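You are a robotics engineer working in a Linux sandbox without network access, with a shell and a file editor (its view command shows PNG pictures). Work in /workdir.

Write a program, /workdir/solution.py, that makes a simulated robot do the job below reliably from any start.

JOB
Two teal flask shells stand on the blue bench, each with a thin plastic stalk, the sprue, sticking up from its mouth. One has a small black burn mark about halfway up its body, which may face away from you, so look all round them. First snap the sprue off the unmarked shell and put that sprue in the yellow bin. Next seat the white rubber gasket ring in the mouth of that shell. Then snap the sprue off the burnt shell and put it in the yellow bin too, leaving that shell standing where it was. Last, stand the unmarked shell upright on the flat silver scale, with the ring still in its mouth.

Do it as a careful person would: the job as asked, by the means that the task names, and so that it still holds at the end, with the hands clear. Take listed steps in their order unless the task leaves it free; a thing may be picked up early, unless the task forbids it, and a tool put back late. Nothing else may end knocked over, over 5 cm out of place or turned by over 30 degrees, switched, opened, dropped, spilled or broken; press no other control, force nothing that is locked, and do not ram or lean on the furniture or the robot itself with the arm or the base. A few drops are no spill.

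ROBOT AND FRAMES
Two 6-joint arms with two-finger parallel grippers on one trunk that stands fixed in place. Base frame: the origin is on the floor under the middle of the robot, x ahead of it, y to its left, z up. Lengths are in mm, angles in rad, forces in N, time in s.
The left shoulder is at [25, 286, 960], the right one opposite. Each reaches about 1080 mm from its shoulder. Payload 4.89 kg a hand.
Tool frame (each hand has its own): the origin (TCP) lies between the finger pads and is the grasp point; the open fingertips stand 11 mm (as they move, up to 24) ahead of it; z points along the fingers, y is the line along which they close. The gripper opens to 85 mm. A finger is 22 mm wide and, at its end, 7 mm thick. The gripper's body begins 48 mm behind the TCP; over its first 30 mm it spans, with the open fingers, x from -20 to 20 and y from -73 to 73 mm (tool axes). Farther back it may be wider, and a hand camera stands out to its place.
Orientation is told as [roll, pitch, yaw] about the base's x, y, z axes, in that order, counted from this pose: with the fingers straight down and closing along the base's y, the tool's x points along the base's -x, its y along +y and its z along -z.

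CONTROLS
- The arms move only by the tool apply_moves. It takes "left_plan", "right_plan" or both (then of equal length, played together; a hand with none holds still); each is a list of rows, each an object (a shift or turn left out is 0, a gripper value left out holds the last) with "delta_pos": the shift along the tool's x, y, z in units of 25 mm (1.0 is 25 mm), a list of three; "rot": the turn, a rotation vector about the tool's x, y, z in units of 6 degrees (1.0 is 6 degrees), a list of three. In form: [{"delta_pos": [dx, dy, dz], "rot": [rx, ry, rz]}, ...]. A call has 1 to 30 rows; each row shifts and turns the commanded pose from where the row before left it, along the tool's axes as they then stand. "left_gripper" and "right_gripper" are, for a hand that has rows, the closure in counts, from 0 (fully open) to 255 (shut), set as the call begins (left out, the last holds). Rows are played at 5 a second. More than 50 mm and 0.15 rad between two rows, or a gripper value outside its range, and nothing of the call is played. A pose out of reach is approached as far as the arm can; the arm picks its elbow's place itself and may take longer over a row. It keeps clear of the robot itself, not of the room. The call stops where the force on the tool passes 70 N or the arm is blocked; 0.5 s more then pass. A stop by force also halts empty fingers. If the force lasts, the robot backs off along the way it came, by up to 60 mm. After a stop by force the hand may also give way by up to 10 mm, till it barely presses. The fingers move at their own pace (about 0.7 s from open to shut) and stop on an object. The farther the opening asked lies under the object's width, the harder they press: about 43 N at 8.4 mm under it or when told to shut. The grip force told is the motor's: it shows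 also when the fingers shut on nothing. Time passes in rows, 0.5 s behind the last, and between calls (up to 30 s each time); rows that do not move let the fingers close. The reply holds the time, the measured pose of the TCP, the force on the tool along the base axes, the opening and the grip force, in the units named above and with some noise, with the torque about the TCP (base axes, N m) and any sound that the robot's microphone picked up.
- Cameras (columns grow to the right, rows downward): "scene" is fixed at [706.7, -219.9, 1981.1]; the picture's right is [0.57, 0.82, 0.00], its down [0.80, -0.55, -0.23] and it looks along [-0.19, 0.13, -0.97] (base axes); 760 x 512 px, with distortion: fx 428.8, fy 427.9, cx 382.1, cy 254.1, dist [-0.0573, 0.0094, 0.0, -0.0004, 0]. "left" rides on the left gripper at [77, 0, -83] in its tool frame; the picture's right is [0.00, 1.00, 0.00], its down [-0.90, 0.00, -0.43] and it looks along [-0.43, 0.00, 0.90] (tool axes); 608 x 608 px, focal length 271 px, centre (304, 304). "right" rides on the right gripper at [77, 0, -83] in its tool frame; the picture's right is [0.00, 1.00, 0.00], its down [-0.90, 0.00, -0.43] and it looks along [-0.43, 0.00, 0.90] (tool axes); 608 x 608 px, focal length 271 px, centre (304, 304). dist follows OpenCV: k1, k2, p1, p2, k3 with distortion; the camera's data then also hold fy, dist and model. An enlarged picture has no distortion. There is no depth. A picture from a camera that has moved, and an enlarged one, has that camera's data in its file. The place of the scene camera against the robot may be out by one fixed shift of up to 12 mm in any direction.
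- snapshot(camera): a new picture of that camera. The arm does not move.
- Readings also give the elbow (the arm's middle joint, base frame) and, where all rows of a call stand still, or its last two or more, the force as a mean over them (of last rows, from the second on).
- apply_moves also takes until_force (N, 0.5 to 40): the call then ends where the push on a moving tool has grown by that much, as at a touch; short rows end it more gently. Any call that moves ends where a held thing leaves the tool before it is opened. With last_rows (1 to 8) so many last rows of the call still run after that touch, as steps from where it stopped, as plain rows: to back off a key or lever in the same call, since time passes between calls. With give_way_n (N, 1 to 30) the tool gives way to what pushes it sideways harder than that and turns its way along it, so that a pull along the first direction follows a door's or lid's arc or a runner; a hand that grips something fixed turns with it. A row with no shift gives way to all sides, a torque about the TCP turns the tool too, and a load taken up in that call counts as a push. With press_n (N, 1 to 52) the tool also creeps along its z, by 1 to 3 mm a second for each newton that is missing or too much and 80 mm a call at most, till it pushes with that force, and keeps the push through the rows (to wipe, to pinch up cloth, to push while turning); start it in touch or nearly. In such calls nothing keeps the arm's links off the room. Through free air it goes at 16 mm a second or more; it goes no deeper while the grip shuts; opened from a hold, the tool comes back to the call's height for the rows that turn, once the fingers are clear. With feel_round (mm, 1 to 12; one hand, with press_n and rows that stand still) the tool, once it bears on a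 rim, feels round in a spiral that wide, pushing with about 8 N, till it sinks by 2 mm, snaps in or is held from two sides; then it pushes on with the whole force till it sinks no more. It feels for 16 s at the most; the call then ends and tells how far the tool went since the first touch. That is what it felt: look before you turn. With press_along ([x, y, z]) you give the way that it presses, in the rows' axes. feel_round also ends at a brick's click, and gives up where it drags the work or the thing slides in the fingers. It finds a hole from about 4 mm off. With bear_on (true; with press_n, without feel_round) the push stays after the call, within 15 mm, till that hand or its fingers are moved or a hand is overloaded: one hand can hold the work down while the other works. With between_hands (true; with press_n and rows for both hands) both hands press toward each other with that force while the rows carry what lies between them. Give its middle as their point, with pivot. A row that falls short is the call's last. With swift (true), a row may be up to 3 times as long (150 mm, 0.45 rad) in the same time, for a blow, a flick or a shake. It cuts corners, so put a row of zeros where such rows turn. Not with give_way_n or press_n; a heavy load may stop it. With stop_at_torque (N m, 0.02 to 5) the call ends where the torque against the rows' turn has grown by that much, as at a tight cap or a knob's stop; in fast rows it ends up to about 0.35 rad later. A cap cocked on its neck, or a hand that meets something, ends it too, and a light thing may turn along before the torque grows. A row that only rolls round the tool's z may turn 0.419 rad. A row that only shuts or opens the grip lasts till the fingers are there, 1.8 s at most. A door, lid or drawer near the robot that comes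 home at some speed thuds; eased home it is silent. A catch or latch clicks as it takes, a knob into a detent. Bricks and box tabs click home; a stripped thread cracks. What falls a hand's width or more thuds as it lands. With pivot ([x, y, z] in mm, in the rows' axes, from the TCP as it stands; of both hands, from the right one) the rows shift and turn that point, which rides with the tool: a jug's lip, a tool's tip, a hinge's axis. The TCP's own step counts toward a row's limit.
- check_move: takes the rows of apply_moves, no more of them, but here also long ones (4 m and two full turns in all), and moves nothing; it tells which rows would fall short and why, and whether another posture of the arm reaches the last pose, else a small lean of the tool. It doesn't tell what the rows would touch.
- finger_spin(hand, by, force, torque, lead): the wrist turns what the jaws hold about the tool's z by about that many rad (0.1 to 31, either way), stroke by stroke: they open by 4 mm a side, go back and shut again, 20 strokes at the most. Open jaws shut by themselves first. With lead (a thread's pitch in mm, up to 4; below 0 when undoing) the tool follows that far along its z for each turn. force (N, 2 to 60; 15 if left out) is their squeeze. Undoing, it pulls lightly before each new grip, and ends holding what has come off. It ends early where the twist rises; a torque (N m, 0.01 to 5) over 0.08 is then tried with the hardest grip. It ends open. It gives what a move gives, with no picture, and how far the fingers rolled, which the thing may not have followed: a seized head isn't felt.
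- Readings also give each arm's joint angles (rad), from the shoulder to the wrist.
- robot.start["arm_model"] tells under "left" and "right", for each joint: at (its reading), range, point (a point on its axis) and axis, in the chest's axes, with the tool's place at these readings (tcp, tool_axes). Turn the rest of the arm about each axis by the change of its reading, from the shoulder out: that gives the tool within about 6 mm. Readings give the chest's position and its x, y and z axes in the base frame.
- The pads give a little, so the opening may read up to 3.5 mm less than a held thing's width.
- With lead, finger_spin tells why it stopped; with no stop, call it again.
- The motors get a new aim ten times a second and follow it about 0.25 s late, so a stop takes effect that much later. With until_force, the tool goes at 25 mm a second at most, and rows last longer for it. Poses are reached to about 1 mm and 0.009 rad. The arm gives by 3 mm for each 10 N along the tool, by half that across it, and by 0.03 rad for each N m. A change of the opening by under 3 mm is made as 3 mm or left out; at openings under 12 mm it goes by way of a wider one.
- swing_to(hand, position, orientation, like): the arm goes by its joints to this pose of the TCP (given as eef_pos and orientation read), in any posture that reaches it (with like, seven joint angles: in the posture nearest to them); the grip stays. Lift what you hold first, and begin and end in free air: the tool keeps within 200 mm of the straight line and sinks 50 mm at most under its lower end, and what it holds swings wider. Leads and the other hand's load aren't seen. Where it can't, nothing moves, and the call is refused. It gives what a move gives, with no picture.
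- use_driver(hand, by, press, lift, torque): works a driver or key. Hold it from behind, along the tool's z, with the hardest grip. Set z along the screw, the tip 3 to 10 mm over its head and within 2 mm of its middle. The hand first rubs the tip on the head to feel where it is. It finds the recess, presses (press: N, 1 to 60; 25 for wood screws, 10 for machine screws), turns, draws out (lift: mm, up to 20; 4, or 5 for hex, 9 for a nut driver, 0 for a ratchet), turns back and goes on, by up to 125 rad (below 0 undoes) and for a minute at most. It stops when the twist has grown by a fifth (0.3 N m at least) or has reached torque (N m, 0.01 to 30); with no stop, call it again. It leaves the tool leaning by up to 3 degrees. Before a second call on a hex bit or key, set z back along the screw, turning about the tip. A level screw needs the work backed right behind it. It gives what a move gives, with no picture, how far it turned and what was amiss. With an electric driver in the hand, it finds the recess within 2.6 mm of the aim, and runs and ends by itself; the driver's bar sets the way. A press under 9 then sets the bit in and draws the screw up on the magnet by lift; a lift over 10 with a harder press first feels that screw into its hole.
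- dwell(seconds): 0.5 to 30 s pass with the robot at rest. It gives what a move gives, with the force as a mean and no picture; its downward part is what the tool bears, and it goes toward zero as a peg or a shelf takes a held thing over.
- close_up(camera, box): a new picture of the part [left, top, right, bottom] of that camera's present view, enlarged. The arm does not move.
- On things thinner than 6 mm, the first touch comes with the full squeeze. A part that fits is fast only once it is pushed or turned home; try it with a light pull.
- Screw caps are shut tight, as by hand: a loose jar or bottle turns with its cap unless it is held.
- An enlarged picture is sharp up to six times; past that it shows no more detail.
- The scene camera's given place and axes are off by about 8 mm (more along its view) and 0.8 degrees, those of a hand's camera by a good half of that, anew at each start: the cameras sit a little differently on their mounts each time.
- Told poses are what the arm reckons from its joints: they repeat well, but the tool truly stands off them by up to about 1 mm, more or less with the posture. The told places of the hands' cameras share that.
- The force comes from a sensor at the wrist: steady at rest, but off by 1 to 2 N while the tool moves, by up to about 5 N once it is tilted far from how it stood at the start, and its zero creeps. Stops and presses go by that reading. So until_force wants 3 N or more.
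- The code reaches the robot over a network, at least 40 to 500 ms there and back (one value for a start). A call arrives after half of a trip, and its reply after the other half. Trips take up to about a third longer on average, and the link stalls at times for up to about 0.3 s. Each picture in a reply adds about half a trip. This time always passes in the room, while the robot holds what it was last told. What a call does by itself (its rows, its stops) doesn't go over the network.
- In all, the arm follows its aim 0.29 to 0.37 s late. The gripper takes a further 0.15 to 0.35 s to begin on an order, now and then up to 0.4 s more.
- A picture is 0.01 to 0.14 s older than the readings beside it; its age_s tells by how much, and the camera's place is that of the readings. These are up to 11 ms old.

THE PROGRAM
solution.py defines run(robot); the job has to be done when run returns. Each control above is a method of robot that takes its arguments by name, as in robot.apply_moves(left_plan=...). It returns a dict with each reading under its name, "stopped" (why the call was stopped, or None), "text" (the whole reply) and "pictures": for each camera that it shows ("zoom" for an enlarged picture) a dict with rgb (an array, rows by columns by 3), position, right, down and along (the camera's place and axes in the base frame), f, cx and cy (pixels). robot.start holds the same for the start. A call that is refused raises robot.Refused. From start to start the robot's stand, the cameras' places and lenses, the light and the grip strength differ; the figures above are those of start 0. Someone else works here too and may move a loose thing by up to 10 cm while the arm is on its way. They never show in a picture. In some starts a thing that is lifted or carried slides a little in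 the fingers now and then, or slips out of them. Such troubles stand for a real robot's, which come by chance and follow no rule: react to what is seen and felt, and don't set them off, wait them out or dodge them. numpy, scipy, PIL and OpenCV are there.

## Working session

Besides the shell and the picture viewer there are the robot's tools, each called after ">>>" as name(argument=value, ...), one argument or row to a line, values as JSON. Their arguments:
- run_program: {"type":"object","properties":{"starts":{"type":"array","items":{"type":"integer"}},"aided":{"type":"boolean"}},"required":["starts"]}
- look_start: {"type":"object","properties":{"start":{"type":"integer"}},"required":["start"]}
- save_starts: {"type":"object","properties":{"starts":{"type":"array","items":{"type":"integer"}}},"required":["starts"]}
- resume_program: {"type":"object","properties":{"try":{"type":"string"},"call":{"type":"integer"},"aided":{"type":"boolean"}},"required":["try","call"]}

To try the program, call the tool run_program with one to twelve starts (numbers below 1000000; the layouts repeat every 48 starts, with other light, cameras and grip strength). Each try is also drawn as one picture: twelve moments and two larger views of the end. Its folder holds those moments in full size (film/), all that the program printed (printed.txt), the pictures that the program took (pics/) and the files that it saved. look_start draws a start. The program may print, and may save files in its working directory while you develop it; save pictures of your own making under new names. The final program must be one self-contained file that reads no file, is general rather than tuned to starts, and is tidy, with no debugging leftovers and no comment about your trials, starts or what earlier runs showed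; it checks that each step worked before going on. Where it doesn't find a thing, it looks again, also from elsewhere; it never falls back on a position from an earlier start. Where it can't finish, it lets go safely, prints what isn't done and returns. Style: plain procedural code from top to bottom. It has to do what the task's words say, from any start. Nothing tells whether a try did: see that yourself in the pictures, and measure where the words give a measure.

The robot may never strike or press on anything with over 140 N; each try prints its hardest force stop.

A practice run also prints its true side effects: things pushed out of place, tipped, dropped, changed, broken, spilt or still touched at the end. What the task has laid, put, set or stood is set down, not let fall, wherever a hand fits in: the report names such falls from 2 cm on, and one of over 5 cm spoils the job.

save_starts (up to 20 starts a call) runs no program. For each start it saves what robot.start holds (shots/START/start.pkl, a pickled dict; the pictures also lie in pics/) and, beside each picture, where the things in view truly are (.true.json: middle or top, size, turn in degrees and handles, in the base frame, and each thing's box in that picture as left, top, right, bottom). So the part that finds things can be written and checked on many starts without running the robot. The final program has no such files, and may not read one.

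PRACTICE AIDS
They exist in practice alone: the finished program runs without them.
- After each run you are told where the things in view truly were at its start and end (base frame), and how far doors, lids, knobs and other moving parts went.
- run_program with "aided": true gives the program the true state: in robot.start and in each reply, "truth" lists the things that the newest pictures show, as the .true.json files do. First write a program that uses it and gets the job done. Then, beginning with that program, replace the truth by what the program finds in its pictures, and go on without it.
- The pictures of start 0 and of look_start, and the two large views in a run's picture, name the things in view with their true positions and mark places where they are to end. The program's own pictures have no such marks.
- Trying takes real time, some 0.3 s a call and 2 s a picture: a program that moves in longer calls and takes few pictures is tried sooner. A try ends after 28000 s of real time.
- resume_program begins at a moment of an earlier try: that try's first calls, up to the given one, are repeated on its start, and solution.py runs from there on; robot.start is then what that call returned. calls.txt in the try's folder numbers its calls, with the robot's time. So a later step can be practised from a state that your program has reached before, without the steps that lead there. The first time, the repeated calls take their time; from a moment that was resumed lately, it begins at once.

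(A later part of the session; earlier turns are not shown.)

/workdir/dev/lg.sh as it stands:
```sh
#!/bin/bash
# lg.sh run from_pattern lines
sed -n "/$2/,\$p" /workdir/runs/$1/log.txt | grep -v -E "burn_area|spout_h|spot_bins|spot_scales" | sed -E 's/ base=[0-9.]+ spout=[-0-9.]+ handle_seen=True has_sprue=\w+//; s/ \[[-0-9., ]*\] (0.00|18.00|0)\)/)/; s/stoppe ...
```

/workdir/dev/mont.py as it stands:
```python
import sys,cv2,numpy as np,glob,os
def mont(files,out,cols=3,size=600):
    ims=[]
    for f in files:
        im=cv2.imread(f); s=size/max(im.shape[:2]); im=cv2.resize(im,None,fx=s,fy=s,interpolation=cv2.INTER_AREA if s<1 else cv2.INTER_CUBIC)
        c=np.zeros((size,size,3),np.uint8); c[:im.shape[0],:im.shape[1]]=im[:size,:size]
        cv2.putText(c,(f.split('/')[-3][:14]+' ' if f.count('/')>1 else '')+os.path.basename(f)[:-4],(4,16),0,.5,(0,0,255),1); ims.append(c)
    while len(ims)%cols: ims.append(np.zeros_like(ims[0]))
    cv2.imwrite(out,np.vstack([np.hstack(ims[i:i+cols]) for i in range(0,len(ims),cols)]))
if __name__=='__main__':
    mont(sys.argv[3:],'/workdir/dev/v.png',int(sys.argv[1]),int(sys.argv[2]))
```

>>> run_program(
  starts=[55,56,57,58,59,60,61,62,63,64,65,66],
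)

```text
start 55: the program ran to its end; ended at 440 s after 222 calls; force stops 0; side effects: none; picture: runs/054_start55/film.png
truly, at the start (base frame, mm): untrimmed flask shell middle [635.0, 176.0, 903.0], turned -90.0 degrees; sprue middle [635.0, 200.0, 1102.0], turned -90.0 degrees; sample bin middle [630.0, -50.0, 782.0], turned 0.0 degrees; gasket ring middle [700.0, 400.0, 723.0]; shell top [635.0, 200.0, 1067.0], turned -90.0 degrees; flask shell with a black burn mark middle [635.0, -324.0, 903.0], turned -90.0 degrees; sprue middle [635.0, -300.0, 1102.0], turned -90.0 degrees; bench scale middle [890.0, -190.0, 729.0], turned -90.0 degrees
truly, at the end (base frame, mm): untrimmed flask shell middle [888.0, -208.0, 921.0], turned -95.0 degrees; sprue middle [606.0, -72.0, 727.0], turned -175.0 degrees; sample bin middle [630.0, -50.0, 782.0], turned 0.0 degrees; gasket ring middle [890.0, -184.0, 1089.0]; shell top [890.0, -184.0, 1085.0], turned -95.0 degrees; flask shell with a black burn mark middle [636.0, -324.0, 903.0], turned -89.0 degrees; sprue middle [615.0, -55.0, 733.0], turned 118.0 degrees; bench scale middle [890.0, -190.0, 729.0], turned -90.0 degrees
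truly, parts that move: power switch of the foil press turns from 0 (shut) to 90 (open) degrees: 90 at the start, 90 to 90 on the way, 90 at the end; air valve of the foil press turns from 90 (shut) to 0 (open) degrees: 0 at the start, 0 to 0 on the way, 0 at the end; bench scale tare button slides from 0 (shut) to 2 (open) mm: -0 at the start, -0 to -0 on the way, -0 at the end; stamp button of the foil press slides from 0 (shut) to 6 (open) mm: -0 at the start, -0 to -0 on the way, -0 at the end; dwell switch of the foil press turns from 0 (shut) to 90 (open) degrees: 0 at the start, 0 to 0 on the way, 0 at the end; stop button of the foil press slides from 0 (shut) to 6 (open) mm: -0 at the start, -0 to -0 on the way, -0 at the end; heat switch of the foil press turns from 0 (shut) to 90 (open) degrees: 90 at the start, 90 to 90 on the way, 90 at the end
The job is done.
t 440.0 {}

start 56: the program ran to its end; ended at 402 s after 215 calls; force stops 0; side effects: none; picture: runs/054_start56/film.png
truly, at the start (base frame, mm): untrimmed flask shell middle [635.0, 226.0, 903.0], turned -90.0 degrees; sprue middle [635.0, 250.0, 1102.0], turned -90.0 degrees; sample bin middle [630.0, 0.0, 782.0], turned 0.0 degrees; gasket ring middle [700.0, 450.0, 723.0]; shell top [635.0, 250.0, 1067.0], turned -90.0 degrees; flask shell with a black burn mark middle [635.0, -274.0, 903.0], turned -90.0 degrees; sprue middle [635.0, -250.0, 1102.0], turned -90.0 degrees; bench scale middle [890.0, -140.0, 729.0], turned -90.0 degrees
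truly, at the end (base frame, mm): untrimmed flask shell middle [892.0, -162.0, 921.0], turned -90.0 degrees; sprue middle [598.0, -20.0, 727.0], turned 175.0 degrees; sample bin middle [630.0, 0.0, 782.0], turned 0.0 degrees; gasket ring middle [892.0, -138.0, 1089.0]; shell top [892.0, -138.0, 1085.0], turned -90.0 degrees; flask shell with a black burn mark middle [635.0, -274.0, 903.0], turned -90.0 degrees; sprue middle [608.0, 14.0, 734.0], turned 142.0 degrees; bench scale middle [890.0, -140.0, 729.0], turned -90.0 degrees
truly, parts that move: power switch of the foil press turns from 0 (shut) to 90 (open) degrees: 90 at the start, 90 to 90 on the way, 90 at the end; air valve of the foil press turns from 90 (shut) to 0 (open) degrees: 0 at the start, 0 to 0 on the way, 0 at the end; bench scale tare button slides from 0 (shut) to 2 (open) mm: -0 at the start, -0 to -0 on the way, -0 at the end; stamp button of the foil press slides from 0 (shut) to 6 (open) mm: -0 at the start, -0 to -0 on the way, -0 at the end; dwell switch of the foil press turns from 0 (shut) to 90 (open) degrees: 0 at the start, 0 to 0 on the way, 0 at the end; stop button of the foil press slides from 0 (shut) to 6 (open) mm: -0 at the start, -0 to -0 on the way, -0 at the end; heat switch of the foil press turns from 0 (shut) to 90 (open) degrees: 90 at the start, 90 to 90 on the way, 90 at the end; heated die of the foil press slides from 0 (shut) to 56 (open) mm: -0 at the start, -0 to -0 on the way, -0 at the end
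The job is done.
t 401.8 {}

start 57: the program ran to its end; ended at 429 s after 216 calls; force stops 0; side effects: none; picture: runs/054_start57/film.png
truly, at the start (base frame, mm): untrimmed flask shell middle [635.0, 126.0, 903.0], turned -90.0 degrees; sprue middle [635.0, 150.0, 1102.0], turned -90.0 degrees; sample bin middle [630.0, -100.0, 782.0], turned 0.0 degrees; gasket ring middle [700.0, 350.0, 723.0]; shell top [635.0, 150.0, 1067.0], turned -90.0 degrees; flask shell with a black burn mark middle [635.0, -374.0, 903.0], turned -90.0 degrees; sprue middle [635.0, -350.0, 1102.0], turned -90.0 degrees; bench scale middle [890.0, -240.0, 729.0], turned -90.0 degrees
truly, at the end (base frame, mm): untrimmed flask shell middle [883.0, -265.0, 921.0], turned -105.0 degrees; sprue middle [596.0, -122.0, 727.0], turned 175.0 degrees; sample bin middle [630.0, -100.0, 782.0], turned 0.0 degrees; gasket ring middle [890.0, -241.0, 1088.0]; shell top [889.0, -241.0, 1085.0], turned -105.0 degrees; flask shell with a black burn mark middle [635.0, -374.0, 903.0], turned -90.0 degrees; sprue middle [601.0, -60.0, 727.0], turned 86.0 degrees; bench scale middle [890.0, -240.0, 729.0], turned -90.0 degrees
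truly, parts that move: power switch of the foil press turns from 0 (shut) to 90 (open) degrees: 90 at the start, 90 to 90 on the way, 90 at the end; air valve of the foil press turns from 90 (shut) to 0 (open) degrees: 0 at the start, 0 to 0 on the way, 0 at the end; bench scale tare button slides from 0 (shut) to 2 (open) mm: -0 at the start, -0 to -0 on the way, -0 at the end; stamp button of the foil press slides from 0 (shut) to 6 (open) mm: -0 at the start, -0 to -0 on the way, -0 at the end; dwell switch of the foil press turns from 0 (shut) to 90 (open) degrees: 0 at the start, 0 to 0 on the way, 0 at the end; stop button of the foil press slides from 0 (shut) to 6 (open) mm: -0 at the start, -0 to -0 on the way, -0 at the end; heat switch of the foil press turns from 0 (shut) to 90 (open) degrees: 90 at the start, 90 to 90 on the way, 90 at the end
The job is done.
t 429.3 {}

start 58: the program ran to its end; ended at 447 s after 210 calls; force stops 0; side effects: none; picture: runs/054_start58/film.png
truly, at the start (base frame, mm): untrimmed flask shell middle [585.0, 126.0, 903.0], turned -90.0 degrees; sprue middle [585.0, 150.0, 1102.0], turned -90.0 degrees; sample bin middle [580.0, -100.0, 782.0], turned 0.0 degrees; gasket ring middle [650.0, 350.0, 723.0]; shell top [585.0, 150.0, 1067.0], turned -90.0 degrees; flask shell with a black burn mark middle [585.0, -374.0, 903.0], turned -90.0 degrees; sprue middle [585.0, -350.0, 1102.0], turned -90.0 degrees; bench scale middle [840.0, -240.0, 729.0], turned -90.0 degrees
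truly, at the end (base frame, mm): untrimmed flask shell middle [836.0, -263.0, 921.0], turned -90.0 degrees; sprue middle [555.0, -118.0, 727.0], turned -178.0 degrees; sample bin middle [580.0, -100.0, 782.0], turned 0.0 degrees; gasket ring middle [836.0, -239.0, 1088.0]; shell top [836.0, -239.0, 1085.0], turned -90.0 degrees; flask shell with a black burn mark middle [585.0, -374.0, 903.0], turned -90.0 degrees; sprue middle [548.0, -87.0, 735.0], turned 117.0 degrees; bench scale middle [840.0, -240.0, 729.0], turned -90.0 degrees
truly, parts that move: power switch of the foil press turns from 0 (shut) to 90 (open) degrees: 90 at the start, 90 to 90 on the way, 90 at the end; air valve of the foil press turns from 90 (shut) to 0 (open) degrees: 0 at the start, 0 to 0 on the way, 0 at the end; bench scale tare button slides from 0 (shut) to 2 (open) mm: -0 at the start, -0 to -0 on the way, -0 at the end; stamp button of the foil press slides from 0 (shut) to 6 (open) mm: -0 at the start, -0 to -0 on the way, -0 at the end; dwell switch of the foil press turns from 0 (shut) to 90 (open) degrees: 0 at the start, 0 to 0 on the way, 0 at the end; stop button of the foil press slides from 0 (shut) to 6 (open) mm: -0 at the start, -0 to -0 on the way, -0 at the end; heat switch of the foil press turns from 0 (shut) to 90 (open) degrees: 90 at the start, 90 to 90 on the way, 90 at the end
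The job is done.
t 446.5 {}

start 59: the program ran to its end; ended at 454 s after 219 calls; force stops 0; side effects: none; picture: runs/054_start59/film.png
truly, at the start (base frame, mm): untrimmed flask shell middle [585.0, 176.0, 903.0], turned -90.0 degrees; sprue middle [585.0, 200.0, 1102.0], turned -90.0 degrees; sample bin middle [580.0, -50.0, 782.0], turned 0.0 degrees; gasket ring middle [650.0, 400.0, 723.0]; shell top [585.0, 200.0, 1067.0], turned -90.0 degrees; flask shell with a black burn mark middle [585.0, -324.0, 903.0], turned -90.0 degrees; sprue middle [585.0, -300.0, 1102.0], turned -90.0 degrees; bench scale middle [840.0, -190.0, 729.0], turned -90.0 degrees
truly, at the end (base frame, mm): untrimmed flask shell middle [838.0, -209.0, 921.0], turned -95.0 degrees; sprue middle [558.0, -72.0, 727.0], turned -175.0 degrees; sample bin middle [580.0, -50.0, 782.0], turned 0.0 degrees; gasket ring middle [840.0, -185.0, 1089.0]; shell top [840.0, -185.0, 1085.0], turned -95.0 degrees; flask shell with a black burn mark middle [585.0, -324.0, 903.0], turned -90.0 degrees; sprue middle [552.0, -36.0, 735.0], turned 111.0 degrees; bench scale middle [840.0, -190.0, 729.0], turned -90.0 degrees
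truly, parts that move: power switch of the foil press turns from 0 (shut) to 90 (open) degrees: 90 at the start, 90 to 90 on the way, 90 at the end; air valve of the foil press turns from 90 (shut) to 0 (open) degrees: 0 at the start, 0 to 0 on the way, 0 at the end; stamp button of the foil press slides from 0 (shut) to 6 (open) mm: -0 at the start, -0 to -0 on the way, -0 at the end; dwell switch of the foil press turns from 0 (shut) to 90 (open) degrees: 0 at the start, 0 to 0 on the way, 0 at the end; stop button of the foil press slides from 0 (shut) to 6 (open) mm: -0 at the start, -0 to -0 on the way, -0 at the end; bench scale tare button slides from 0 (shut) to 2 (open) mm: -0 at the start, -0 to -0 on the way, -0 at the end; heat switch of the foil press turns from 0 (shut) to 90 (open) degrees: 90 at the start, 90 to 90 on the way, 90 at the end
The job is done.
t 453.7 {}

start 60: the program ran to its end; ended at 482 s after 248 calls; force stops 0; side effects: none; picture: runs/054_start60/film.png
truly, at the start (base frame, mm): untrimmed flask shell middle [635.0, 176.0, 903.0], turned -90.0 degrees; sprue middle [635.0, 200.0, 1102.0], turned -90.0 degrees; sample bin middle [630.0, -50.0, 782.0], turned 0.0 degrees; gasket ring middle [700.0, 400.0, 723.0]; shell top [635.0, 200.0, 1067.0], turned -90.0 degrees; flask shell with a black burn mark middle [635.0, -324.0, 903.0], turned -90.0 degrees; sprue middle [635.0, -300.0, 1102.0], turned -90.0 degrees; bench scale middle [890.0, -190.0, 729.0], turned -90.0 degrees
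truly, at the end (base frame, mm): untrimmed flask shell middle [885.0, -213.0, 921.0], turned -107.0 degrees; sprue middle [593.0, -70.0, 727.0], turned 177.0 degrees; sample bin middle [630.0, -50.0, 782.0], turned 0.0 degrees; gasket ring middle [892.0, -190.0, 1090.0]; shell top [892.0, -190.0, 1085.0], turned -107.0 degrees; flask shell with a black burn mark middle [635.0, -324.0, 903.0], turned -90.0 degrees; sprue middle [615.0, -50.0, 732.0], turned 103.0 degrees; bench scale middle [890.0, -190.0, 729.0], turned -90.0 degrees
truly, parts that move: power switch of the foil press turns from 0 (shut) to 90 (open) degrees: 90 at the start, 90 to 90 on the way, 90 at the end; air valve of the foil press turns from 90 (shut) to 0 (open) degrees: 0 at the start, 0 to 0 on the way, 0 at the end; bench scale tare button slides from 0 (shut) to 2 (open) mm: -0 at the start, -0 to -0 on the way, -0 at the end; stamp button of the foil press slides from 0 (shut) to 6 (open) mm: -0 at the start, -0 to -0 on the way, -0 at the end; dwell switch of the foil press turns from 0 (shut) to 90 (open) degrees: 0 at the start, 0 to 0 on the way, 0 at the end; stop button of the foil press slides from 0 (shut) to 6 (open) mm: -0 at the start, -0 to -0 on the way, -0 at the end; heat switch of the foil press turns from 0 (shut) to 90 (open) degrees: 90 at the start, 90 to 90 on the way, 90 at the end
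c 196 ['stopped in row 5 (right hand): the held thing left the tool; the commanded pose is now the measured one']
c 215 ['stopped in row 5 (right hand): the held thing left the tool; the commanded pose is now the measured one']
The job is done.
t 481.7 {'carry_shell': 3, 'find': 18}

start 61: the program ran to its end; ended at 419 s after 212 calls; force stops 0; side effects: none; picture: runs/054_start61/film.png
truly, at the start (base frame, mm): untrimmed flask shell middle [635.0, 226.0, 903.0], turned -90.0 degrees; sprue middle [635.0, 250.0, 1102.0], turned -90.0 degrees; sample bin middle [630.0, 0.0, 782.0], turned 0.0 degrees; gasket ring middle [700.0, 450.0, 723.0]; shell top [635.0, 250.0, 1067.0], turned -90.0 degrees; flask shell with a black burn mark middle [635.0, -274.0, 903.0], turned -90.0 degrees; sprue middle [635.0, -250.0, 1102.0], turned -90.0 degrees; bench scale middle [890.0, -140.0, 729.0], turned -90.0 degrees
truly, at the end (base frame, mm): untrimmed flask shell middle [891.0, -165.0, 921.0], turned -89.0 degrees; sprue middle [598.0, -21.0, 727.0], turned 173.0 degrees; sample bin middle [630.0, 0.0, 782.0], turned 0.0 degrees; gasket ring middle [890.0, -141.0, 1090.0]; shell top [890.0, -140.0, 1085.0], turned -89.0 degrees; flask shell with a black burn mark middle [635.0, -274.0, 903.0], turned -90.0 degrees; sprue middle [602.0, 13.0, 734.0], turned 112.0 degrees; bench scale middle [890.0, -140.0, 729.0], turned -90.0 degrees
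truly, parts that move: power switch of the foil press turns from 0 (shut) to 90 (open) degrees: 90 at the start, 90 to 90 on the way, 90 at the end; air valve of the foil press turns from 90 (shut) to 0 (open) degrees: 0 at the start, 0 to 0 on the way, 0 at the end; bench scale tare button slides from 0 (shut) to 2 (open) mm: -0 at the start, -0 to -0 on the way, -0 at the end; stamp button of the foil press slides from 0 (shut) to 6 (open) mm: -0 at the start, -0 to -0 on the way, -0 at the end; dwell switch of the foil press turns from 0 (shut) to 90 (open) degrees: 0 at the start, 0 to 0 on the way, 0 at the end; stop button of the foil press slides from 0 (shut) to 6 (open) mm: -0 at the start, -0 to -0 on the way, -0 at the end; heat switch of the foil press turns from 0 (shut) to 90 (open) degrees: 90 at the start, 90 to 90 on the way, 90 at the end
The job is done.
t 419.2 {}

start 62: the program ran to its end; ended at 432 s after 210 calls; force stops 0; side effects: none; picture: runs/054_start62/film.png
truly, at the start (base frame, mm): untrimmed flask shell middle [635.0, 126.0, 903.0], turned -90.0 degrees; sprue middle [635.0, 150.0, 1102.0], turned -90.0 degrees; sample bin middle [630.0, -100.0, 782.0], turned 0.0 degrees; gasket ring middle [700.0, 350.0, 723.0]; shell top [635.0, 150.0, 1067.0], turned -90.0 degrees; flask shell with a black burn mark middle [635.0, -374.0, 903.0], turned -90.0 degrees; sprue middle [635.0, -350.0, 1102.0], turned -90.0 degrees; bench scale middle [890.0, -240.0, 729.0], turned -90.0 degrees
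truly, at the end (base frame, mm): untrimmed flask shell middle [885.0, -258.0, 921.0], turned -108.0 degrees; sprue middle [590.0, -119.0, 727.0], turned 168.0 degrees; sample bin middle [630.0, -100.0, 782.0], turned 0.0 degrees; gasket ring middle [893.0, -235.0, 1089.0]; shell top [892.0, -235.0, 1085.0], turned -108.0 degrees; flask shell with a black burn mark middle [635.0, -374.0, 903.0], turned -90.0 degrees; sprue middle [600.0, -59.0, 727.0], turned 73.0 degrees; bench scale middle [890.0, -240.0, 729.0], turned -90.0 degrees
truly, parts that move: power switch of the foil press turns from 0 (shut) to 90 (open) degrees: 90 at the start, 90 to 90 on the way, 90 at the end; air valve of the foil press turns from 90 (shut) to 0 (open) degrees: 0 at the start, 0 to 0 on the way, 0 at the end; bench scale tare button slides from 0 (shut) to 2 (open) mm: -0 at the start, -0 to -0 on the way, -0 at the end; stamp button of the foil press slides from 0 (shut) to 6 (open) mm: -0 at the start, -0 to -0 on the way, -0 at the end; dwell switch of the foil press turns from 0 (shut) to 90 (open) degrees: 0 at the start, 0 to 0 on the way, 0 at the end; stop button of the foil press slides from 0 (shut) to 6 (open) mm: -0 at the start, -0 to -0 on the way, -0 at the end; heat switch of the foil press turns from 0 (shut) to 90 (open) degrees: 90 at the start, 90 to 90 on the way, 90 at the end
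The job is done.
t 431.8 {}

start 63: the program ran to its end; ended at 583 s after 314 calls; force stops 0; side effects: none; picture: runs/054_start63/film.png
truly, at the start (base frame, mm): untrimmed flask shell middle [585.0, 126.0, 903.0], turned -90.0 degrees; sprue middle [585.0, 150.0, 1102.0], turned -90.0 degrees; sample bin middle [580.0, -100.0, 782.0], turned 0.0 degrees; gasket ring middle [650.0, 350.0, 723.0]; shell top [585.0, 150.0, 1067.0], turned -90.0 degrees; flask shell with a black burn mark middle [585.0, -374.0, 903.0], turned -90.0 degrees; sprue middle [585.0, -350.0, 1102.0], turned -90.0 degrees; bench scale middle [840.0, -240.0, 729.0], turned -90.0 degrees
truly, at the end (base frame, mm): untrimmed flask shell middle [836.0, -256.0, 921.0], turned -95.0 degrees; sprue middle [550.0, -123.0, 727.0], turned 177.0 degrees; sample bin middle [580.0, -100.0, 782.0], turned 0.0 degrees; gasket ring middle [838.0, -232.0, 1091.0]; shell top [838.0, -232.0, 1085.0], turned -95.0 degrees; flask shell with a black burn mark middle [586.0, -374.0, 903.0], turned -90.0 degrees; sprue middle [555.0, -95.0, 734.0], turned 130.0 degrees; bench scale middle [840.0, -240.0, 729.0], turned -90.0 degrees
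truly, parts that move: power switch of the foil press turns from 0 (shut) to 90 (open) degrees: 90 at the start, 90 to 90 on the way, 90 at the end; air valve of the foil press turns from 90 (shut) to 0 (open) degrees: 0 at the start, 0 to 0 on the way, 0 at the end; bench scale tare button slides from 0 (shut) to 2 (open) mm: -0 at the start, -0 to -0 on the way, -0 at the end; stamp button of the foil press slides from 0 (shut) to 6 (open) mm: -0 at the start, -0 to -0 on the way, -0 at the end; dwell switch of the foil press turns from 0 (shut) to 90 (open) degrees: 0 at the start, 0 to 0 on the way, 0 at the end; stop button of the foil press slides from 0 (shut) to 6 (open) mm: -0 at the start, -0 to -0 on the way, -0 at the end; heat switch of the foil press turns from 0 (shut) to 90 (open) degrees: 90 at the start, 90 to 90 on the way, 90 at the end
The job is done.
t 583.3 {'pick_up_ring': 2, 'take_ring': 4, 'put_ring_down': 2, 'press_ring': 2, 'find': 22}

start 64: the program ran to its end; ended at 407 s after 215 calls; force stops 0; side effects: none; picture: runs/054_start64/film.png
truly, at the start (base frame, mm): untrimmed flask shell middle [585.0, 176.0, 903.0], turned -90.0 degrees; sprue middle [585.0, 200.0, 1102.0], turned -90.0 degrees; sample bin middle [580.0, -50.0, 782.0], turned 0.0 degrees; gasket ring middle [650.0, 400.0, 723.0]; shell top [585.0, 200.0, 1067.0], turned -90.0 degrees; flask shell with a black burn mark middle [585.0, -324.0, 903.0], turned -90.0 degrees; sprue middle [585.0, -300.0, 1102.0], turned -90.0 degrees; bench scale middle [840.0, -190.0, 729.0], turned -90.0 degrees
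truly, at the end (base frame, mm): untrimmed flask shell middle [839.0, -214.0, 921.0], turned -91.0 degrees; sprue middle [546.0, -67.0, 727.0], turned 172.0 degrees; sample bin middle [580.0, -50.0, 782.0], turned 0.0 degrees; gasket ring middle [840.0, -189.0, 1089.0]; shell top [840.0, -189.0, 1085.0], turned -91.0 degrees; flask shell with a black burn mark middle [585.0, -324.0, 903.0], turned -90.0 degrees; sprue middle [550.0, -41.0, 734.0], turned 109.0 degrees; bench scale middle [840.0, -190.0, 729.0], turned -90.0 degrees
truly, parts that move: power switch of the foil press turns from 0 (shut) to 90 (open) degrees: 90 at the start, 90 to 90 on the way, 90 at the end; air valve of the foil press turns from 90 (shut) to 0 (open) degrees: 0 at the start, 0 to 0 on the way, 0 at the end; stamp button of the foil press slides from 0 (shut) to 6 (open) mm: -0 at the start, -0 to -0 on the way, -0 at the end; dwell switch of the foil press turns from 0 (shut) to 90 (open) degrees: 0 at the start, 0 to 0 on the way, 0 at the end; stop button of the foil press slides from 0 (shut) to 6 (open) mm: -0 at the start, -0 to -0 on the way, -0 at the end; bench scale tare button slides from 0 (shut) to 2 (open) mm: -0 at the start, -0 to -0 on the way, -0 at the end; heat switch of the foil press turns from 0 (shut) to 90 (open) degrees: 90 at the start, 90 to 90 on the way, 90 at the end
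The job is done.
t 407.1 {}

start 65: the program ran to its end; ended at 405 s after 217 calls; force stops 0; side effects: none; picture: runs/054_start65/film.png
truly, at the start (base frame, mm): untrimmed flask shell middle [635.0, 176.0, 903.0], turned -90.0 degrees; sprue middle [635.0, 200.0, 1102.0], turned -90.0 degrees; sample bin middle [630.0, -50.0, 782.0], turned 0.0 degrees; gasket ring middle [700.0, 400.0, 723.0]; shell top [635.0, 200.0, 1067.0], turned -90.0 degrees; flask shell with a black burn mark middle [635.0, -324.0, 903.0], turned -90.0 degrees; sprue middle [635.0, -300.0, 1102.0], turned -90.0 degrees; bench scale middle [890.0, -190.0, 729.0], turned -90.0 degrees
truly, at the end (base frame, mm): untrimmed flask shell middle [889.0, -215.0, 921.0], turned -89.0 degrees; sprue middle [599.0, -69.0, 727.0], turned 179.0 degrees; sample bin middle [630.0, -50.0, 782.0], turned 0.0 degrees; gasket ring middle [889.0, -191.0, 1089.0]; shell top [889.0, -191.0, 1085.0], turned -89.0 degrees; flask shell with a black burn mark middle [636.0, -324.0, 903.0], turned -90.0 degrees; sprue middle [608.0, -45.0, 733.0], turned 110.0 degrees; bench scale middle [890.0, -190.0, 729.0], turned -90.0 degrees
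truly, parts that move: power switch of the foil press turns from 0 (shut) to 90 (open) degrees: 90 at the start, 90 to 90 on the way, 90 at the end; bench scale tare button slides from 0 (shut) to 2 (open) mm: -0 at the start, -0 to -0 on the way, -0 at the end; stamp button of the foil press slides from 0 (shut) to 6 (open) mm: -0 at the start, -0 to -0 on the way, -0 at the end; dwell switch of the foil press turns from 0 (shut) to 90 (open) degrees: 0 at the start, 0 to 0 on the way, 0 at the end; stop button of the foil press slides from 0 (shut) to 6 (open) mm: -0 at the start, -0 to -0 on the way, -0 at the end; heat switch of the foil press turns from 0 (shut) to 90 (open) degrees: 90 at the start, 90 to 90 on the way, 90 at the end
The job is done.
t 404.7 {}

start 66: the program ran to its end; ended at 422 s after 218 calls; force stops 0; side effects: none; picture: runs/054_start66/film.png
truly, at the start (base frame, mm): untrimmed flask shell middle [635.0, 226.0, 903.0], turned -90.0 degrees; sprue middle [635.0, 250.0, 1102.0], turned -90.0 degrees; sample bin middle [630.0, 0.0, 782.0], turned 0.0 degrees; gasket ring middle [700.0, 450.0, 723.0]; shell top [635.0, 250.0, 1067.0], turned -90.0 degrees; flask shell with a black burn mark middle [635.0, -274.0, 903.0], turned -90.0 degrees; sprue middle [635.0, -250.0, 1102.0], turned -90.0 degrees; bench scale middle [890.0, -140.0, 729.0], turned -90.0 degrees
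truly, at the end (base frame, mm): untrimmed flask shell middle [889.0, -160.0, 921.0], turned -91.0 degrees; sprue middle [591.0, -15.0, 727.0], turned 162.0 degrees; sample bin middle [630.0, 0.0, 782.0], turned 0.0 degrees; gasket ring middle [889.0, -136.0, 1089.0]; shell top [889.0, -136.0, 1085.0], turned -91.0 degrees; flask shell with a black burn mark middle [636.0, -275.0, 903.0], turned -89.0 degrees; sprue middle [597.0, 30.0, 732.0], turned 123.0 degrees; bench scale middle [890.0, -140.0, 729.0], turned -90.0 degrees
truly, parts that move: power switch of the foil press turns from 0 (shut) to 90 (open) degrees: 90 at the start, 90 to 90 on the way, 90 at the end; air valve of the foil press turns from 90 (shut) to 0 (open) degrees: 0 at the start, 0 to 0 on the way, 0 at the end; bench scale tare button slides from 0 (shut) to 2 (open) mm: -0 at the start, -0 to -0 on the way, -0 at the end; stamp button of the foil press slides from 0 (shut) to 6 (open) mm: -0 at the start, -0 to -0 on the way, -0 at the end; dwell switch of the foil press turns from 0 (shut) to 90 (open) degrees: 0 at the start, 0 to 0 on the way, 0 at the end; stop button of the foil press slides from 0 (shut) to 6 (open) mm: -0 at the start, -0 to -0 on the way, -0 at the end; heat switch of the foil press turns from 0 (shut) to 90 (open) degrees: 90 at the start, 90 to 90 on the way, 90 at the end
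The job is done.
t 421.9 {}
```

```bash
cd /workdir && dev/lg.sh 054_start63 "pick_up_ring" 90 135 | grep -E "lay_ring|gasket_fit|across|is_seated|take_ring|put_ring|press_ring|pick_up|!!|ring_on" | uniq | sed -E 's/\(\{xy=\[[-0-9., ]*\] radius=/(r=/; s/ dark=[0-9.]+\}//' | head -44; ls runs/054_start63/pics/*zoom.png | tr '\n' ' ' | sed 's#runs/054_start63/pics/##g'
```

```text
 183.0 c98 pick_up_ring(left) -> None
 183.0 c99 ring_on_fingers(pic ([650.8, 350.0, 777.7],M)) -> True
 194.6 c107 ring_on_fingers(pic ([586.1, 149.5, 1127.1],M)) -> True
 214.9 c113 lay_ring(left {xy=[586.4, 149.7]}) -> None
 217.9 c117 gasket_fit(r=23.34) -> {cover=0.78 xy=[587.1, 147.2] radius=28.55 misfit=0.90}
 217.9 c117 across_bore(r=23.34) -> None
 217.9 c117 gasket_fit(r=23.34) -> {cover=0.78 xy=[587.1, 147.2] radius=28.55 misfit=0.90}
 217.9 c117 is_seated(r=23.34) -> False
 254.7 c137 press_ring(left {xy=[586.4, 149.7]}) -> None
 258.4 c141 gasket_fit(r=23.58) -> {cover=0.30 xy=[587.1, 147.3] radius=28.08 misfit=1.06}
 258.4 c141 is_seated(r=23.58) -> False
 258.4 c141 gasket_fit(r=23.58) -> {cover=0.30 xy=[587.1, 147.3] radius=28.08 misfit=1.06}
 258.4 c141 across_bore(r=23.58) -> None
 258.4 c141 gasket_fit(r=23.58) -> {cover=0.30 xy=[587.1, 147.3] radius=28.08 misfit=1.06}
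 258.4 c141 is_seated(r=23.58) -> False
 268.3 c147 take_ring(left ([586.4, 149.7, 1090.0],M) 44.00) -> None
 286.7 c155 !! ['touch 4
 289.5 c156 put_ring_down(left) -> None
 295.6 c160 gasket_fit(r=26.98) -> {cover=0.41 xy=[589.8, 145.5] radius=31.24 misfit=2.26}
 295.6 c160 across_bore(r=26.98) -> [583.8, 152.4, 1067.0]
 295.6 c160 gasket_fit(r=26.98) -> {cover=0.41 xy=[589.8, 145.5] radius=31.24 misfit=2.26}
 295.6 c160 is_seated(r=26.98) -> False
 309.0 c168 take_ring(left ([586.4, 149.7, 1090.0],M) 44.00) -> None
 320.5 c173 !! ['touch 13
 330.0 c178 !! ['touch 5
 333.2 c179 put_ring_down(left) -> None
 339.1 c183 gasket_fit(r=27.00) -> {cover=0.00 xy=[588.1, 147.9] radius=28.28 misfit=1.69}
 339.1 c183 across_bore(r=27.00) -> None
 353.9 c193 !! ['touch 5
 360.5 c196 take_ring(left ([660.1, 356.0, 743.0],M) 39.00) -> None
 360.5 c196 pick_up_ring(left) -> None
 360.5 c197 ring_on_fingers(pic ([659.8, 355.8, 777.7],M)) -> True
 372.9 c205 ring_on_fingers(pic ([587.9, 149.7, 1127.1],M)) -> True
 393.2 c211 lay_ring(left {xy=[588.2, 149.5]}) -> None
 396.9 c215 gasket_fit(r=24.43) -> {cover=1.00 xy=[588.0, 149.5] radius=30.26 misfit=0.59}
 396.9 c215 across_bore(r=24.43) -> None
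 396.9 c215 gasket_fit(r=24.43) -> {cover=1.00 xy=[588.0, 149.5] radius=30.26 misfit=0.59}
 396.9 c215 is_seated(r=24.43) -> True
 437.0 c238 press_ring(left {xy=[588.2, 149.7]}) -> None
 440.7 c242 gasket_fit(r=25.62) -> {cover=1.00 xy=[588.4, 149.3] radius=30.73 misfit=0.17}
 440.7 c242 is_seated(r=25.62) -> True
 479.8 c263 !! ['heard: pop']
 508.0 c275 !! ['touch 13
 536.7 c289 gasket_fit(r=25.56) -> {cover=1.00 xy=[587.0, 149.6] radius=30.66 misfit=0.18}
006_zoom.png 012_zoom.png 017_zoom.png 019_zoom.png 022_zoom.png 024_zoom.png 029_zoom.png 036_zoom.png 041_zoom.png 044_zoom.png 046_zoom.png 049_zoom.png 055_zoom.png 066_zoom.png 099_zoom.png 102_zoom.png 109_zoom.png 124_zoom.png 141_zoom.png 168_zoom.png 189_zoom.png 214_zoom.png 220_zoom.png 234_zoom.png 249_zoom.png 278_zoom.png 281_zoom.png 294_zoom.png 321_zoom.png 328_zoom.png 352_zoom.png 
```

```bash
cd /workdir && R=runs/054_start63/pics; python3 dev/mont.py 3 400 $R/141_zoom.png $R/168_zoom.png $R/189_zoom.png $R/249_zoom.png $R/278_zoom.png $R/352_zoom.png; tail -3 runs/054_start63/log.txt | cut -c1-170; for r in runs/05[0124]_*; do grep -A4 -m1 " lay_ring" $r/log.txt | grep -m1 gasket_fit | sed -E 's/.*radius=([0-9.]+)( dark=[0-9.]+)?\}\) -> \{cover=([0-9.]+).*radius=([0-9.]+) misfit=([0-9.]+).*/\1\/\4\/\5/' ; done | tr '\n' ' '
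```

```text
 577.2 c312 spout_heading(pic [837.5, -232.1] 18.00) -> 84.00
 577.2 c312 gasket_fit({xy=[837.5, -232.1] radius=25.76 dark=0.64}) -> {cover=1.00 xy=[837.5, -232.0] radius=31.07 misfit=0.41}
 577.2 c312 is_seated({xy=[837.5, -232.1] radius=25.76 dark=0.64}) -> True
26.24/31.77/0.76 24.45/30.25/0.67 25.37/30.65/0.17 24.43/30.36/0.50 27.52/33.15/0.12 25.46/30.71/0.18 24.24/29.87/0.22 24.39/29.59/1.20 24.34/29.73/1.09 24.32/30.14/0.59 24.35/29.77/1.01 24.43/29.87/1.00 25.30/30.68/0.12 24.30/29.97/0.56 24.32/29.79/1.01 24.41/29.64/1.19 24.39/30.71/1.11 26.12/32.00/0.59 25.41/30.74/0.15 24.30/29.97/0.73 25.49/30.71/0.16 24.28/30.01/0.54 25.72/31.25/0.93 24.30/30.08/0.59 27.61/33.15/0.20 25.32/30.72/0.13 24.42/29.83/0.98 23.34/28.55/0.90 24.39/30.30/0.48 24.45/30.36/1.06 24.30/29.81/0.39 
```

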